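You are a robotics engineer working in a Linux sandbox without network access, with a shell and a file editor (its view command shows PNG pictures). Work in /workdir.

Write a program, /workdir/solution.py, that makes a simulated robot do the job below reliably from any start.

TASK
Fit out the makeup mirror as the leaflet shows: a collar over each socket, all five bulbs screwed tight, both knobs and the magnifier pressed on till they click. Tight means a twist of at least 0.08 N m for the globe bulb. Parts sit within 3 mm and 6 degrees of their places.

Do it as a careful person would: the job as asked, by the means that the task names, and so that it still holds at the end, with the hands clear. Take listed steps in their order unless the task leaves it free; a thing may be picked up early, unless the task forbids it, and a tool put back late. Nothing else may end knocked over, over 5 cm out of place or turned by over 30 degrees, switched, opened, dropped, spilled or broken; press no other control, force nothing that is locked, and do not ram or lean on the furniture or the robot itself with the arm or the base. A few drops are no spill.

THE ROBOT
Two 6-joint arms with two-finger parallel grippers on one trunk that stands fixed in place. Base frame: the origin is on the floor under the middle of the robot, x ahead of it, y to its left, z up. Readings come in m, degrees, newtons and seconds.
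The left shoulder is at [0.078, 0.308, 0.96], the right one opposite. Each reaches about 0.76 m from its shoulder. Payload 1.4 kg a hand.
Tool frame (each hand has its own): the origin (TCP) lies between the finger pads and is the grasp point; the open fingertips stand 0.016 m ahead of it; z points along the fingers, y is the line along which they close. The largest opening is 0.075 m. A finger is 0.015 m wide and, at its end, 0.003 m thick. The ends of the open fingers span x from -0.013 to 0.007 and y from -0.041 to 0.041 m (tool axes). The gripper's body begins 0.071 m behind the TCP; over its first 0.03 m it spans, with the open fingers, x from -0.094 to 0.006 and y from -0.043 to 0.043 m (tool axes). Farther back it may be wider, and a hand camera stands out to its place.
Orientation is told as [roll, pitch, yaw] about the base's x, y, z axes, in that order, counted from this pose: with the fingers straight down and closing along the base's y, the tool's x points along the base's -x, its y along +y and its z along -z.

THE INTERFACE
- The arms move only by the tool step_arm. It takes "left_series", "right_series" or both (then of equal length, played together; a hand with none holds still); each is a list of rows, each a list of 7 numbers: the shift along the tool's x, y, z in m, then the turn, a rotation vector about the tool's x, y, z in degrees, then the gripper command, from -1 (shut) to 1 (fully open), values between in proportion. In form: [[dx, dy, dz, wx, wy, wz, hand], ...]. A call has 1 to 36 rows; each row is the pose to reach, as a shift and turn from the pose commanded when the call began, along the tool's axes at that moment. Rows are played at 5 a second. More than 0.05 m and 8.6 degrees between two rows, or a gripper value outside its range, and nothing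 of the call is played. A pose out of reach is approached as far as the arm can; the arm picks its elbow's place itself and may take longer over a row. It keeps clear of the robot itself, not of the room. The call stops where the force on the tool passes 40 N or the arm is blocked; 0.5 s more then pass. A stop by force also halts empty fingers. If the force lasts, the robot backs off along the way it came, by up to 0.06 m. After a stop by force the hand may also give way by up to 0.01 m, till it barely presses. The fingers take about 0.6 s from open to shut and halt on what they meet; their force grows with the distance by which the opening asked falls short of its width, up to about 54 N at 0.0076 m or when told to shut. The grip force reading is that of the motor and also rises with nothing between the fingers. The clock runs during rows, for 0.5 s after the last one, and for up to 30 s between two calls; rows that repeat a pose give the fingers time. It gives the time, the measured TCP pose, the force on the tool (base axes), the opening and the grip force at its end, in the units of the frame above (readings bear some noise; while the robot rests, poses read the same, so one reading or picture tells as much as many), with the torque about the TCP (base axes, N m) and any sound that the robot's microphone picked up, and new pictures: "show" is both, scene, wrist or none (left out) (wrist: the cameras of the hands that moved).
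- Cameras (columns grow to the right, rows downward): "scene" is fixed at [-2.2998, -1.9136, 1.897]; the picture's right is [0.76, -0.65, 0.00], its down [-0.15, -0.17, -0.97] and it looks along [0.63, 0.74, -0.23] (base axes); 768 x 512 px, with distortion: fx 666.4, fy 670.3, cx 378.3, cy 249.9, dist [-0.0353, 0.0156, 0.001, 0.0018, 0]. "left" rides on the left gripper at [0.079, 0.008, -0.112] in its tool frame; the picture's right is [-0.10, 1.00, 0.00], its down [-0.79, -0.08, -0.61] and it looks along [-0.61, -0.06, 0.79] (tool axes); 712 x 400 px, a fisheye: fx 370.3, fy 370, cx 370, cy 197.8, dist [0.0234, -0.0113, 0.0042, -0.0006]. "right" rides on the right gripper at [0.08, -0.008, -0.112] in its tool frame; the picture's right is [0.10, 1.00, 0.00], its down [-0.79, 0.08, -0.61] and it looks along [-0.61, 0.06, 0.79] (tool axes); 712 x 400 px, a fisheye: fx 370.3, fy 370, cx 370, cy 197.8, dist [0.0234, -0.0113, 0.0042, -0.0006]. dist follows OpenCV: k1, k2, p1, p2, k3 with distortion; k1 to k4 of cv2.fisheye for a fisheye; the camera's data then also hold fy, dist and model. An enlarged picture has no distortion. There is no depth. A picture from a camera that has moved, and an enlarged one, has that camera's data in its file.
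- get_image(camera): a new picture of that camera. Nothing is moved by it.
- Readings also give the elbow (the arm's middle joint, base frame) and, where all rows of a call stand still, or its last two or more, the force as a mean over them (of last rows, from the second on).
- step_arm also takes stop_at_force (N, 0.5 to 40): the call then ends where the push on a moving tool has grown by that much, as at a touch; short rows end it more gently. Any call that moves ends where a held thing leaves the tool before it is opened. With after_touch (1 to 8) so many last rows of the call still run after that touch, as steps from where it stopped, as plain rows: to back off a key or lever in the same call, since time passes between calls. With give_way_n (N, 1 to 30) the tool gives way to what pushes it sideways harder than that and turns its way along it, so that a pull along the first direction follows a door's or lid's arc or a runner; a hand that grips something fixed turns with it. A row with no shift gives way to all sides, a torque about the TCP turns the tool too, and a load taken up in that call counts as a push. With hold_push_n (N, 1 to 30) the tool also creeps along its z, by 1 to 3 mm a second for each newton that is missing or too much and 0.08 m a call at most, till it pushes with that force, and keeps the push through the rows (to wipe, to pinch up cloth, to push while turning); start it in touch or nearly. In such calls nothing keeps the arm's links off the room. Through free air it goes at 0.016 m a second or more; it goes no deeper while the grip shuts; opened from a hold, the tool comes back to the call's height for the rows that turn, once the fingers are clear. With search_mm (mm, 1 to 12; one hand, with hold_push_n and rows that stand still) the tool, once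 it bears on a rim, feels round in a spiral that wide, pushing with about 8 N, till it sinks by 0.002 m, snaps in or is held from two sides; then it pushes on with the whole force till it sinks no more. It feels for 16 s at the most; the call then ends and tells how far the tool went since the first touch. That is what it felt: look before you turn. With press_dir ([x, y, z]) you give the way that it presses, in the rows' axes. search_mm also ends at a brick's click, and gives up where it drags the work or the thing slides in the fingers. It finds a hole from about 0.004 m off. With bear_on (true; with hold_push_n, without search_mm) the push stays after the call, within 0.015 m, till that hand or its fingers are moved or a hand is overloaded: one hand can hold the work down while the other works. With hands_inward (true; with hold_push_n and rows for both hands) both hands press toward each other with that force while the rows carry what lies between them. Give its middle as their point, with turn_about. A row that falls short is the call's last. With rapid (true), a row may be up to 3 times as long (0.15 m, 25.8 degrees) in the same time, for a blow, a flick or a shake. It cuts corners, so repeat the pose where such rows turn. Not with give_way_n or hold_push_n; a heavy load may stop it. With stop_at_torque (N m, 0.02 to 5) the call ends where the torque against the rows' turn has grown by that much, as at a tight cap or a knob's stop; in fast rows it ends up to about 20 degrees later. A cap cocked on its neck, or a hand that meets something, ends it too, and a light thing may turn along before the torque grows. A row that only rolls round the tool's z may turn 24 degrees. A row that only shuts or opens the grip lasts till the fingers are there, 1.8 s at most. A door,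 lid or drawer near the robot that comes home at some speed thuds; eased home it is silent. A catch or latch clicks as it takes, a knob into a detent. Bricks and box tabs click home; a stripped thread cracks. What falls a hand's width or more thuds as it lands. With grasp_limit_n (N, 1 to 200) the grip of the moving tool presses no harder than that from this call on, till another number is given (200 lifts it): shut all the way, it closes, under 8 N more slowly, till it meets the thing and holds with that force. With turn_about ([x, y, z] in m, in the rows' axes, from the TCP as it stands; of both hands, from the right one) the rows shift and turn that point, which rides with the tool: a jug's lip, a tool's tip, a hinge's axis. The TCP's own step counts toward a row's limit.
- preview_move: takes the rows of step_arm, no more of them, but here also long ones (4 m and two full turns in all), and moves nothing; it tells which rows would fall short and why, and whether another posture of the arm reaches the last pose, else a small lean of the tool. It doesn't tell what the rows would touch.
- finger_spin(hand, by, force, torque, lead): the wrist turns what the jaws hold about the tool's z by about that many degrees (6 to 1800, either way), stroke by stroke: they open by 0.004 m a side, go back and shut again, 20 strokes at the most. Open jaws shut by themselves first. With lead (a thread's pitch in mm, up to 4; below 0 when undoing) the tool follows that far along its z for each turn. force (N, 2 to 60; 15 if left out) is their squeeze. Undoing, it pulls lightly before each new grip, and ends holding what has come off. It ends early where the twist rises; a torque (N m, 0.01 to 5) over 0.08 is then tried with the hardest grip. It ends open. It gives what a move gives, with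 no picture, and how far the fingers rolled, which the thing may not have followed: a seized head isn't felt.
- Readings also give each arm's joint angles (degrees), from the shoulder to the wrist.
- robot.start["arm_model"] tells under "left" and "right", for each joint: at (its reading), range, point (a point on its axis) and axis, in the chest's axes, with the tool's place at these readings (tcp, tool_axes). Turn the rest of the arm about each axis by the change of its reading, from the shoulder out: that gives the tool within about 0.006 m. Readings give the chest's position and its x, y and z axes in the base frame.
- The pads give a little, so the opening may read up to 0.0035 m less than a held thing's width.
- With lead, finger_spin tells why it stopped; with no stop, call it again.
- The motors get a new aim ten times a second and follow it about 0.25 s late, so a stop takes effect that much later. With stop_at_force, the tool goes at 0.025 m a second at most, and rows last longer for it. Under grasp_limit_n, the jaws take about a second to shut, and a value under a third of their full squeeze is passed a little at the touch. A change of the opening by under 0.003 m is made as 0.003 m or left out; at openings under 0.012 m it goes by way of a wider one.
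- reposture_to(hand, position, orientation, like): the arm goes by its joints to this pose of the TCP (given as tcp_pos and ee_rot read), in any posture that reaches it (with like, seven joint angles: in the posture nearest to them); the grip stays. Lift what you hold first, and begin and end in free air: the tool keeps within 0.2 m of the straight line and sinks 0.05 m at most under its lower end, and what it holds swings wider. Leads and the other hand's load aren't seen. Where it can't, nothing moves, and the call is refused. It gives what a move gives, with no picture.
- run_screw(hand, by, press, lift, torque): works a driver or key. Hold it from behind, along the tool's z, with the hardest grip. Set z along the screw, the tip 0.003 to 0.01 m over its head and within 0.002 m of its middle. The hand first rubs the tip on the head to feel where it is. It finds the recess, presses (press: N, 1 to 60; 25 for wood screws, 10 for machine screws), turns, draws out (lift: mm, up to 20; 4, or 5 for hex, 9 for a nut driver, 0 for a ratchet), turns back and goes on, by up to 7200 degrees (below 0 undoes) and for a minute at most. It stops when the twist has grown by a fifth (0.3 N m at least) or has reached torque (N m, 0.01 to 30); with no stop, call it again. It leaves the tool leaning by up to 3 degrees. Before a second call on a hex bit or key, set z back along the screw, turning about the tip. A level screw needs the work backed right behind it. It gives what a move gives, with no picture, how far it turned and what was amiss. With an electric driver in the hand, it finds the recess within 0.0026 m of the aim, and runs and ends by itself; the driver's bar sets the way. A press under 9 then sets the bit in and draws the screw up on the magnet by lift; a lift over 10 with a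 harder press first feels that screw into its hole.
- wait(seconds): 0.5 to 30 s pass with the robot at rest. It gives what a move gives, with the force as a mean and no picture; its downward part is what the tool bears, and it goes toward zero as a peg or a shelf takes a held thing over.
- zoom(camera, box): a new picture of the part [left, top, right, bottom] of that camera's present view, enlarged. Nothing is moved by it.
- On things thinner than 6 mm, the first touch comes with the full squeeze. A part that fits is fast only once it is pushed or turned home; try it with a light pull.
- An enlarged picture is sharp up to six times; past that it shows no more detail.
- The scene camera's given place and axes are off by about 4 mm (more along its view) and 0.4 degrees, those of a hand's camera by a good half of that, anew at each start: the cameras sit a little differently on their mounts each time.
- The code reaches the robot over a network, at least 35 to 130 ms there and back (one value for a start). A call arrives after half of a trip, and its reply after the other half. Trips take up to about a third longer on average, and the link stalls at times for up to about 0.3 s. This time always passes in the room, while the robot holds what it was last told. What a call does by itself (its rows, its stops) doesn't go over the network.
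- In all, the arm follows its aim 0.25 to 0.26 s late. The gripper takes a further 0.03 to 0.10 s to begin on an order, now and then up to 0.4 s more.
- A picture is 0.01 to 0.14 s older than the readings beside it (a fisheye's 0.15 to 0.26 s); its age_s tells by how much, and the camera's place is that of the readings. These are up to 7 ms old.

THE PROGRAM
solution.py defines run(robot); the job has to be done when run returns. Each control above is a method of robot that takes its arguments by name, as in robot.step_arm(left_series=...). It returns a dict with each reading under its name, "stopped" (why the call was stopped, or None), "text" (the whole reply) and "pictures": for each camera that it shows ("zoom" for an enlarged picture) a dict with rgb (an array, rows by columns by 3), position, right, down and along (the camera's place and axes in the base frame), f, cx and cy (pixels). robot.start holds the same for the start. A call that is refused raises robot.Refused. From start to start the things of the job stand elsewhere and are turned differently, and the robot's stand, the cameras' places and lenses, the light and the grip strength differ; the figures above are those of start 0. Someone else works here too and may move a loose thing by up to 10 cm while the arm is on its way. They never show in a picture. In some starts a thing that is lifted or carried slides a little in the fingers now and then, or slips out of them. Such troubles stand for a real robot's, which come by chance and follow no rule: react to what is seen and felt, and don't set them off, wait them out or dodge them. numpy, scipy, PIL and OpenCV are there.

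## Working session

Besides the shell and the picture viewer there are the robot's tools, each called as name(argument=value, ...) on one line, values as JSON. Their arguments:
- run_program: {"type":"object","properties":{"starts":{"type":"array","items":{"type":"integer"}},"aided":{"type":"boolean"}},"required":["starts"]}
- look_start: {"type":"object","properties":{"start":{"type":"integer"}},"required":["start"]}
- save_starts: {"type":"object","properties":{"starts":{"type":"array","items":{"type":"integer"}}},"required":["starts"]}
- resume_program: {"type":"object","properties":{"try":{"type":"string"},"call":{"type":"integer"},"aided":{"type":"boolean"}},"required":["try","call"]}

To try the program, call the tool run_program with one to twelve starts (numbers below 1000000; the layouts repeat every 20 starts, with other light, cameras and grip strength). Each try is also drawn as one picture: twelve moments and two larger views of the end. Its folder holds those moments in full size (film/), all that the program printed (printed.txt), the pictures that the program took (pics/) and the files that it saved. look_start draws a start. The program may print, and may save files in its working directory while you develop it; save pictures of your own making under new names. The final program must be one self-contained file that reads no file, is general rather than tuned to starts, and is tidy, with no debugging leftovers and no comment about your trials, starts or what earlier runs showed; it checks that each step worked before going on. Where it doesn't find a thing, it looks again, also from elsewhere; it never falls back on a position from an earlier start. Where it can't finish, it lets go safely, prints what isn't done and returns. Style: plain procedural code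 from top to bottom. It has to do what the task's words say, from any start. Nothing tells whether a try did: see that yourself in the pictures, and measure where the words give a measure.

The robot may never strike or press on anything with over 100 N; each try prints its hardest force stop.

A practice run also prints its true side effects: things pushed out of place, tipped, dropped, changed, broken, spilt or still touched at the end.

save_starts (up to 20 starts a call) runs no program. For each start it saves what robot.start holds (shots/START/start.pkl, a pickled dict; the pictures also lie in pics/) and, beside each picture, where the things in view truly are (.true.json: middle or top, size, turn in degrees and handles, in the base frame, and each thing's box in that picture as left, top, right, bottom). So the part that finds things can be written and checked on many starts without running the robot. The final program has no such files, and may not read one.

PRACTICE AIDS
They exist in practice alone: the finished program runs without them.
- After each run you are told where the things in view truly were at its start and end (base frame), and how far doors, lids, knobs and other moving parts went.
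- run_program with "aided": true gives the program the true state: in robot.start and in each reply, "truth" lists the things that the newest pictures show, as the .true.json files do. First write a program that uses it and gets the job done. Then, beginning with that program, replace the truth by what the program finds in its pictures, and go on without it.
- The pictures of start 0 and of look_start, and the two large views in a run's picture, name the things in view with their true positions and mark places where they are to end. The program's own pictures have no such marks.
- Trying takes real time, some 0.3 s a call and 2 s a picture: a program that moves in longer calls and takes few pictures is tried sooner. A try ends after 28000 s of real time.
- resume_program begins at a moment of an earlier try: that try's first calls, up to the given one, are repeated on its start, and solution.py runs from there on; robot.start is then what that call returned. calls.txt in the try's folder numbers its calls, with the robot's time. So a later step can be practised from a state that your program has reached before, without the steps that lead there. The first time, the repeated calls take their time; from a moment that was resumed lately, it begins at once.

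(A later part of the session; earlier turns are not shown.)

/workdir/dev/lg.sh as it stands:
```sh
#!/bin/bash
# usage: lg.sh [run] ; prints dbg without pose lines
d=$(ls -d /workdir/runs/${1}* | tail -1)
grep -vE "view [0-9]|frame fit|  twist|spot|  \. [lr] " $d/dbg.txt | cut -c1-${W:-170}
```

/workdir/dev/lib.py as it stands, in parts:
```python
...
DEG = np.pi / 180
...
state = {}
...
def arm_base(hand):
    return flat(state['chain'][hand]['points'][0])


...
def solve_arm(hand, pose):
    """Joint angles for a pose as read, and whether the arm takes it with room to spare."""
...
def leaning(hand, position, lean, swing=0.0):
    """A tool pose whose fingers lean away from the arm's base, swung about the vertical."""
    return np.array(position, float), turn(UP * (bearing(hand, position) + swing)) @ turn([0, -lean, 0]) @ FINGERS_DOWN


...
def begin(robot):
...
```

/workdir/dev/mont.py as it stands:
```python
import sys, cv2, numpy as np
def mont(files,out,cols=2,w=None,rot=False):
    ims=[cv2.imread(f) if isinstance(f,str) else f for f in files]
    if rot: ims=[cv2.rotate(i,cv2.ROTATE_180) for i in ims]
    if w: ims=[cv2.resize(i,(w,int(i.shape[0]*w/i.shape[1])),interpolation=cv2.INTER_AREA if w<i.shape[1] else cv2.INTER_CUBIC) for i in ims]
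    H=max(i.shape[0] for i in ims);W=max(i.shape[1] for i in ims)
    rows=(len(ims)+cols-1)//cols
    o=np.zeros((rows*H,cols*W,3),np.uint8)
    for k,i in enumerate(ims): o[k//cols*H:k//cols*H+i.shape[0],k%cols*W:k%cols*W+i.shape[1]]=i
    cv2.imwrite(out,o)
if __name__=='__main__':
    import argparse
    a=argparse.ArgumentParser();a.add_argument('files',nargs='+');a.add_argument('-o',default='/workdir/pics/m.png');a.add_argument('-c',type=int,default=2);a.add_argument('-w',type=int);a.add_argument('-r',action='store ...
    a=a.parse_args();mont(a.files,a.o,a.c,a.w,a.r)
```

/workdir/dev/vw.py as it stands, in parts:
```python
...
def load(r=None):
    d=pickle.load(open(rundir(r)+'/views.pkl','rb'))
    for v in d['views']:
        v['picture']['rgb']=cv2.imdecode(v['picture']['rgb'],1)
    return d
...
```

```bash
cd /workdir
ls shots | head -30 | tr '\n' ' '; cat > dev/t13.py <<'EOF'
import sys; sys.path.insert(0,'/workdir/dev')
from lib import *
class R: pass
r=R(); r.start=pickle.load(open('/workdir/shots/0/start.pkl','rb'))
begin(r)
print(arm_base('right'), state['chain']['right']['points'], state['chain']['right']['ranges']/DEG, state['chain']['right']['tool'][0])
h='right'
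for z in (0.765,0.79,0.82,0.85,0.89):
  for swing in (0,40,60):
    row=[]
    for lean in (15,20,25,30,35,40,45,50):
        ok=[]
        for d in np.arange(0.30,0.72,0.005):
            p=arm_base(h)+[d*np.cos(.5),d*np.sin(.5),z]
            if all(solve_arm(h,leaning(h,p,lean*DEG,s*swing*DEG))[1] for s in (1,-1)): ok.append(d)
        row.append('%d:%.3f-%.3f'%(lean,min(ok),max(ok)) if ok else '-')
    print(z,swing,*row)
EOF
python3 dev/t13.py
```

```text
0 1 10 11 12 13 14 15 16 17 18 19 2 3 4 5 6 7 8 9 [ 0.06   -0.3002  0.    ] [[ 0.06   -0.3002  0.9191]
 [ 0.0749 -0.3135  0.96  ]
 [ 0.0873 -0.3246  1.2235]
 [ 0.2748 -0.4929  1.2115]
 [ 0.3045 -0.5196  1.1377]
 [ 0.275  -0.4936  1.1022]] [[-148.  173.]
 [ -88.  118.]
 [   2.  175.]
 [ -88.   88.]
 [   2.  178.]
 [-118.  118.]] [ 0.2306 -0.4951  0.9713]
0.765 0 15:0.300-0.545 20:0.300-0.565 25:0.300-0.590 30:0.300-0.610 35:0.300-0.630 40:0.300-0.650 45:0.300-0.665 50:0.300-0.685
0.765 40 15:0.300-0.540 20:0.300-0.560 25:0.300-0.575 30:0.300-0.590 35:0.300-0.605 40:0.300-0.620 45:0.300-0.635 50:0.300-0.650
0.765 60 15:0.300-0.535 20:0.300-0.545 25:0.300-0.555 30:0.300-0.565 35:0.300-0.575 40:0.300-0.585 45:0.300-0.590 50:0.300-0.600
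0.79 0 15:0.300-0.545 20:0.300-0.565 25:0.300-0.585 30:0.300-0.605 35:0.300-0.630 40:0.300-0.650 45:0.300-0.665 50:0.300-0.685
0.79 40 15:0.300-0.540 20:0.300-0.555 25:0.300-0.570 30:0.300-0.585 35:0.300-0.605 40:0.300-0.620 45:0.300-0.635 50:0.300-0.645
0.79 60 15:0.300-0.535 20:0.300-0.545 25:0.300-0.555 30:0.300-0.565 35:0.300-0.575 40:0.300-0.580 45:0.300-0.590 50:0.300-0.600
0.82 0 15:0.300-0.540 20:0.300-0.560 25:0.300-0.580 30:0.300-0.605 35:0.300-0.625 40:0.300-0.645 45:0.300-0.665 50:0.300-0.680
0.82 40 15:0.300-0.535 20:0.300-0.550 25:0.300-0.565 30:0.300-0.580 35:0.300-0.600 40:0.300-0.615 45:0.300-0.630 50:0.300-0.645
0.82 60 15:0.300-0.530 20:0.300-0.540 25:0.300-0.550 30:0.300-0.560 35:0.300-0.570 40:0.300-0.575 45:0.300-0.585 50:0.300-0.595
0.85 0 15:0.300-0.530 20:0.300-0.550 25:0.300-0.575 30:0.300-0.595 35:0.300-0.620 40:0.300-0.640 45:0.300-0.660 50:0.300-0.680
0.85 40 15:0.300-0.525 20:0.300-0.540 25:0.300-0.560 30:0.300-0.575 35:0.300-0.590 40:0.300-0.610 45:0.300-0.625 50:0.300-0.640
0.85 60 15:0.300-0.520 20:0.300-0.530 25:0.300-0.540 30:0.300-0.550 35:0.300-0.560 40:0.300-0.570 45:0.300-0.580 50:0.300-0.590
0.89 0 15:0.300-0.520 20:0.300-0.540 25:0.300-0.560 30:0.300-0.585 35:0.300-0.605 40:0.300-0.630 45:0.300-0.650 50:0.300-0.670
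0.89 40 15:0.300-0.515 20:0.300-0.530 25:0.300-0.545 30:0.300-0.565 35:0.300-0.580 40:0.300-0.600 45:0.300-0.615 50:0.300-0.630
0.89 60 15:0.300-0.510 20:0.300-0.520 25:0.300-0.530 30:0.300-0.540 35:0.300-0.550 40:0.300-0.560 45:0.300-0.570 50:0.300-0.580
```

View /workdir/runs/016_start1/film.png

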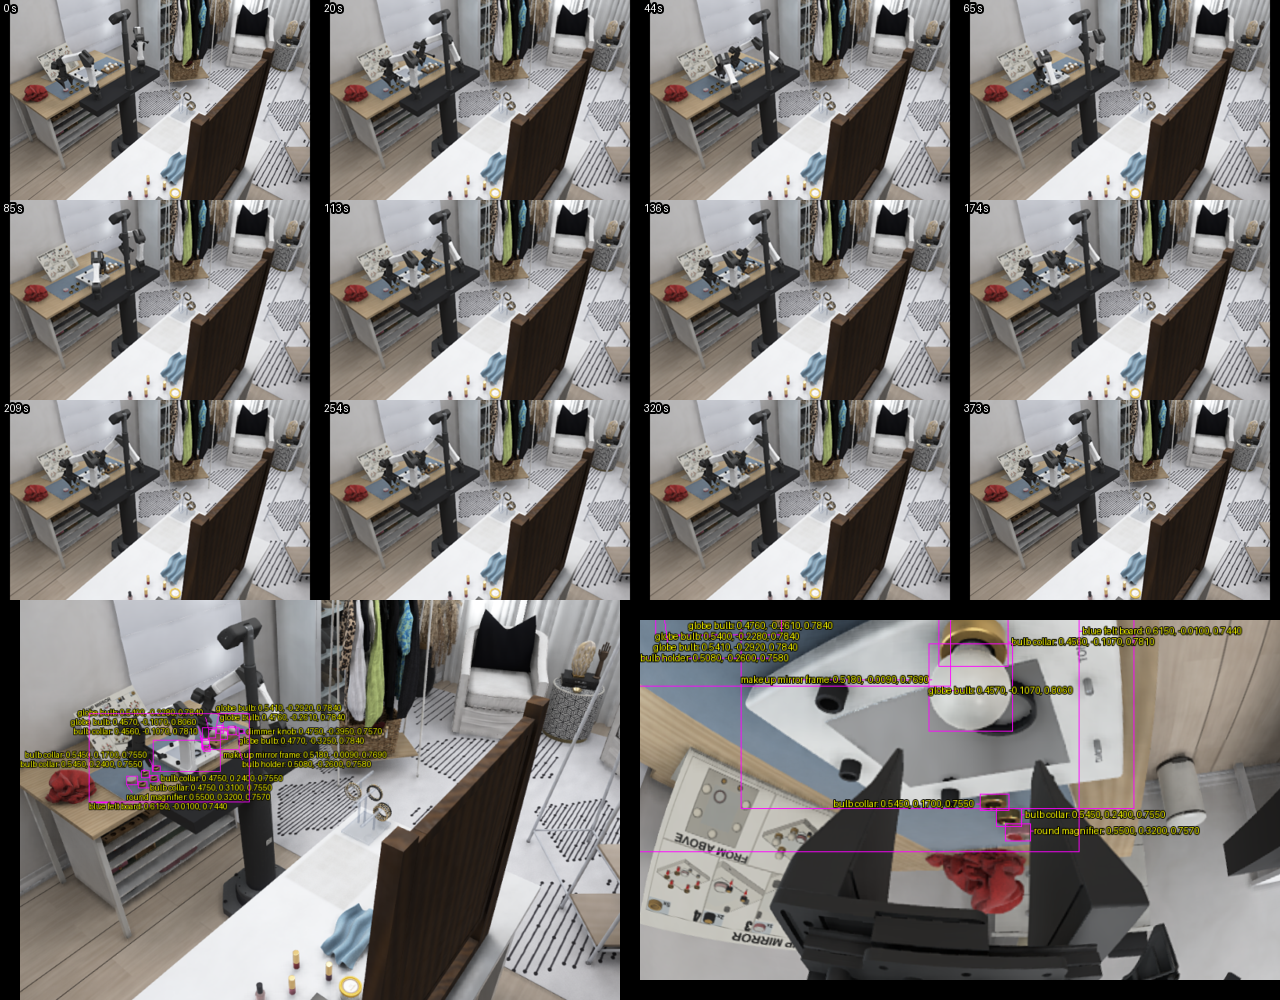

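```bash
cd /workdir; cat dev/vw.py; cat dev/f2.py | head -30; grep -h "heard\|stopped" runs/01[3-6]*/dbg.txt | cut -c1-200 | sort | uniq | head -12
```

```text
import pickle,sys,cv2,numpy as np,glob,os
sys.path.insert(0,'/workdir/dev')
from mont import mont
def rundir(r):
    if r in (None,'last'): return sorted(glob.glob('/workdir/runs/*'))[-1]
    return sorted(glob.glob(f'/workdir/runs/{r}*'))[0]
def load(r=None):
    d=pickle.load(open(rundir(r)+'/views.pkl','rb'))
    for v in d['views']:
        v['picture']['rgb']=cv2.imdecode(v['picture']['rgb'],1)
    return d
def draw(v,marks=True,gamma=1.0,up=1):
    im=np.ascontiguousarray(v['picture']['rgb'][...,::-1]).copy()
    if gamma!=1: im=(255*(im/255.)**gamma).astype(np.uint8)
    if up>1: im=cv2.resize(im,None,fx=up,fy=up,interpolation=cv2.INTER_CUBIC)
    if marks:
        for px,m,miss in v['marks']:
            for p,ok in zip(px,m):
                if np.abs(p).max()<5000: cv2.circle(im,(int(round((p[0]+.5)*up-.5)),int(round((p[1]+.5)*up-.5))),1,(0,255,0) if ok else (0,0,255),-1)
    im=cv2.rotate(im,cv2.ROTATE_180)
    cv2.putText(im,str(v['n'])+v['hand'][0],(5,22),0,0.7,(0,255,255),2)
    return im
if __name__=='__main__':
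    import argparse
    a=argparse.ArgumentParser();a.add_argument('ns',nargs='+');a.add_argument('-r',default=None);a.add_argument('-c',type=int,default=2);a.add_argument('-w',type=int);a.add_argument('-n',action='store_true');a.add_argument('-g',type=float,default=1);a.add_argument('-u',type=int,default=1);a.add_argument('-o',default='/workdir/pics/m.png')
    a=a.parse_args(); d=pickle.load(open(rundir(a.r)+'/views.pkl','rb')); V={v['n']:v for v in d['views']}
    ns=[]
    for s in a.ns:
        ns+=list(range(int(s.split('-')[0]),int(s.split('-')[-1])+1))
    ims=[]
    for n in ns:
        if n in V:
            v=V[n]; v=dict(v,picture=dict(v['picture'],rgb=cv2.imdecode(v['picture']['rgb'],1))); ims.append(draw(v,not a.n,a.g,a.u))
    mont(ims,a.o,a.c,a.w)
import os,sys,pickle
sys.path.insert(0,'/workdir/dev'); os.chdir('/tmp')
from lib import *
import lib
from vw import load, draw
from mont import mont
from scipy.optimize import least_squares
def remake(d,n):
    v=[v for v in d['views'] if v['n']==n][0]
    class R:
        start=d['start']
        def get_image(camera): return {'pictures':{camera:dict(v['picture'],cx=v['picture']['cx']-FISHEYE_SHIFT[0],cy=v['picture']['cy']-FISHEYE_SHIFT[1])}}
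        def zoom(camera,box): return {'pictures':{'zoom':v['picture']}}
    begin(R); state.update(pickle.loads(v['state'])); state['robot']=R
    return take_view(v['hand'],None if 'model' in v['picture'] else [0,0,1,1])
if __name__=='__main__':
    d=load(sys.argv[1]); ims=[]; it=[]
    for n in map(int,sys.argv[2:]):
        z=remake(d,n); pose=compose(z['tool'],state['held']['right']['pose'])
        r=fit(z,bulb_outline,pose,loose(3*MM,4*DEG),placed(pose,UP*0.03),(16,10,6,4,3)); print(r['matched'],r['shown'],r['twist'][:3]/MM,r['twist'][3:]/DEG)
        ims.append(draw(z,up=1)); it.append((z,r['pose']))
    mont(ims,'/workdir/pics/m.png',2)
 110.5    !! ["left joints allow a turn about the tool's z of: [110.0, -120.0]", 'heard: snap']
 119.4    !! ['heard: snap']
 123.8    !! ['stops so far: 1', 'stopped in row 8 (left hand): the arm was blocked; the commanded pose is now the measured one']
 159.3    !! ["right joints allow a turn about the tool's z of: [120.0, -120.0]", 'heard: snap']
 175.3    !! ['heard: thud', 'stops so far: 1']
 217.1    !! ["right joints allow a turn about the tool's z of: [120.0, -120.0]", 'heard: snap']
 347.9    !! ['stopped in row 3 (right hand): the torque grew by the amount asked; the commanded pose is now the measured one']
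 357.6    !! ['stopped in row 3 (right hand): the torque grew by the amount asked; the commanded pose is now the measured one']
 369.0    !! ['stopped in row 3 (right hand): the torque grew by the amount asked; the commanded pose is now the measured one']
```

```bash
cd /workdir; grep -l thud runs/01[3-6]*/dbg.txt; grep -B9 -A6 "heard: thud" runs/014*/dbg.txt runs/013*/dbg.txt | cut -d- -f2- | cut -c1-190 | head -30; dev/lg.sh 014 | grep -E "foot|heard" | cut -c1-100 | head -50
```

```text
runs/013_start1/dbg.txt
 173.4       . r [0.4480 -0.1208 0.8930] err [0.000 0.000 0.000] rot [1.6 -18.2 18.3] F [-1.1 -2.5 1.2] T [0.130 0.060 -0.050] w 22.8 g 33
 173.4 view 53 right 
 173.4 frame fit right 0.002 172 220
 173.4   twist [-0.0906 0.5664 0.0837] [0.038 0.106 0.081] offset [0.0795 -0.5123 -0.0756] frame [0.5690 -0.0151] -0.3325
 173.4 view 54 right 
 173.4 held knob 73 80 twist [0.4925 -0.1352 0.1709] [0.6836 -0.9214 -0.3144] sd [0.4741 0.2182 0.3980]
 173.4 view 55 right zoom
 173.4 held knob 71 80 twist [-0.258 -0.103 0.245] [-0.7023 0.8419 -0.6645] sd [0.101 0.050 0.086]
 173.4 foot [-108.4 -110.1 123.0]
runs/013_start1/dbg.txt: 175.3    !! ['heard: thud', 'stops so far: 1']
 175.3       . r [0.4497 -0.1247 0.8930] err [1.7 -3.9 0.0] rot [0.9 -18.2 17.5] F [0.0 -2.1 1.6] T [0.190 0.080 -0.140] w 37.6 g 0
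 176.1    !! ['right hand out of reach, approached as far as the arm can: row 1 (row 1: the arm would meet the other arm; short by 0.003 m and 0.0 degrees)', 'stops so far: 1']
 176.1       . r [0.4495 -0.1248 0.8932] err [1.5 -4.0 -39.8] rot [0.9 -18.2 17.5] F [-2.5 -2.6 0.4] T [0.160 -0.030 -0.130] w 37.6 g 0
 176.1 view 56 right 
 176.1 frame fit right 0.002 163 218
 176.1   twist [-0.6421 0.6847 -0.1128] [0.093 0.165 0.171] offset [0.5838 -0.6242 0.1077] frame [0.5690 -0.0151] -0.3356
 100.5 foot [-53.2 -28.8 34.3] [([0.504, -0.039, 0.791], 1, -129.0)] [([0.558, -0.01, 0.769], 0, -90
 102.5 foot [-51.2 -30.4 30.7]
 104.0 force 4 foot [-52.3 -29.3 28.2]
 105.8 force 8 foot [-52.7 -28.2 27.5]
 107.3 force 12 foot [-53.7 -27.9 26.8]
 108.9 force 16 foot [-54.6 -27.6 26.1]
 110.5    !! ["left joints allow a turn about the tool's z of: [110.0, -120.0]", 'heard: snap']
 110.5 force 20 foot [-55.6 -26.8 24.3]
 112.3 foot [-52.0 -29.7 27.6]
 150.8 foot [-119.6 40.2 40.4] [([0.439, 0.031, 0.796], 1, -35.0), ([0.535, -0.395, 0.757], 0, -90.0
 153.1 foot [-120.5 39.5 29.1]
 154.6 force 4 foot [-121.5 39.5 28.5]
 156.2 force 8 foot [-122.0 39.3 27.6]
 157.7 force 12 foot [-122.7 39.4 26.8]
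 159.3    !! ["right joints allow a turn about the tool's z of: [120.0, -120.0]", 'heard: snap']
 159.3 force 16 foot [-123.6 39.4 25.0]
 160.8 foot [-121.5 38.8 28.0]
 206.8 foot [-119.6 -40.6 39.2] [([0.438, 0.03, 0.783], 0, -35.0), ([0.439, -0.049, 0.795], 1, -45.0
 209.3 foot [-119.8 -40.4 38.7]
 210.8 force 4 foot [-122.1 -41.2 36.5]
 212.4 force 8 foot [-121.9 -42.4 29.1]
 214.0 force 12 foot [-122.1 -43.3 27.8]
 215.5 force 16 foot [-122.5 -44.0 27.0]
 217.1    !! ["right joints allow a turn about the tool's z of: [120.0, -120.0]", 'heard: snap']
 217.1 force 20 foot [-123.0 -44.2 25.5]
 218.7 foot [-121.8 -41.0 28.2]
 286.8 foot [49.6 98.2 45.8] [([0.475, 0.17, 0.755], 0, -90.0), ([0.475, 0.24, 0.755], 0, -90.0), ([
 289.6 foot [51.4 97.1 26.6]
 290.9 force 2 foot [51.1 97.2 25.3]
 292.0 foot [51.1 97.0 25.4]
 334.2 foot [-58.5 98.8 44.9] [([0.42, 0.1, 0.798], 2, -104.0), ([0.475, 0.24, 0.755], 0, -90.0), ([
 336.9 foot [-58.5 97.4 29.2]
 338.2 force 2 foot [-58.8 97.5 29.1]
 339.4 foot [-58.5 97.3 26.6]
 380.8 foot [-59.5 -98.4 44.2] [([0.42, 0.099, 0.781], 0, -104.0), ([0.475, 0.24, 0.755], 0, -90.0),
 383.5 foot [-59.2 -99.2 26.0]
 384.8 force 2 foot [-58.8 -98.3 25.8]
 385.9 foot [-59.4 -98.9 25.8]
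```

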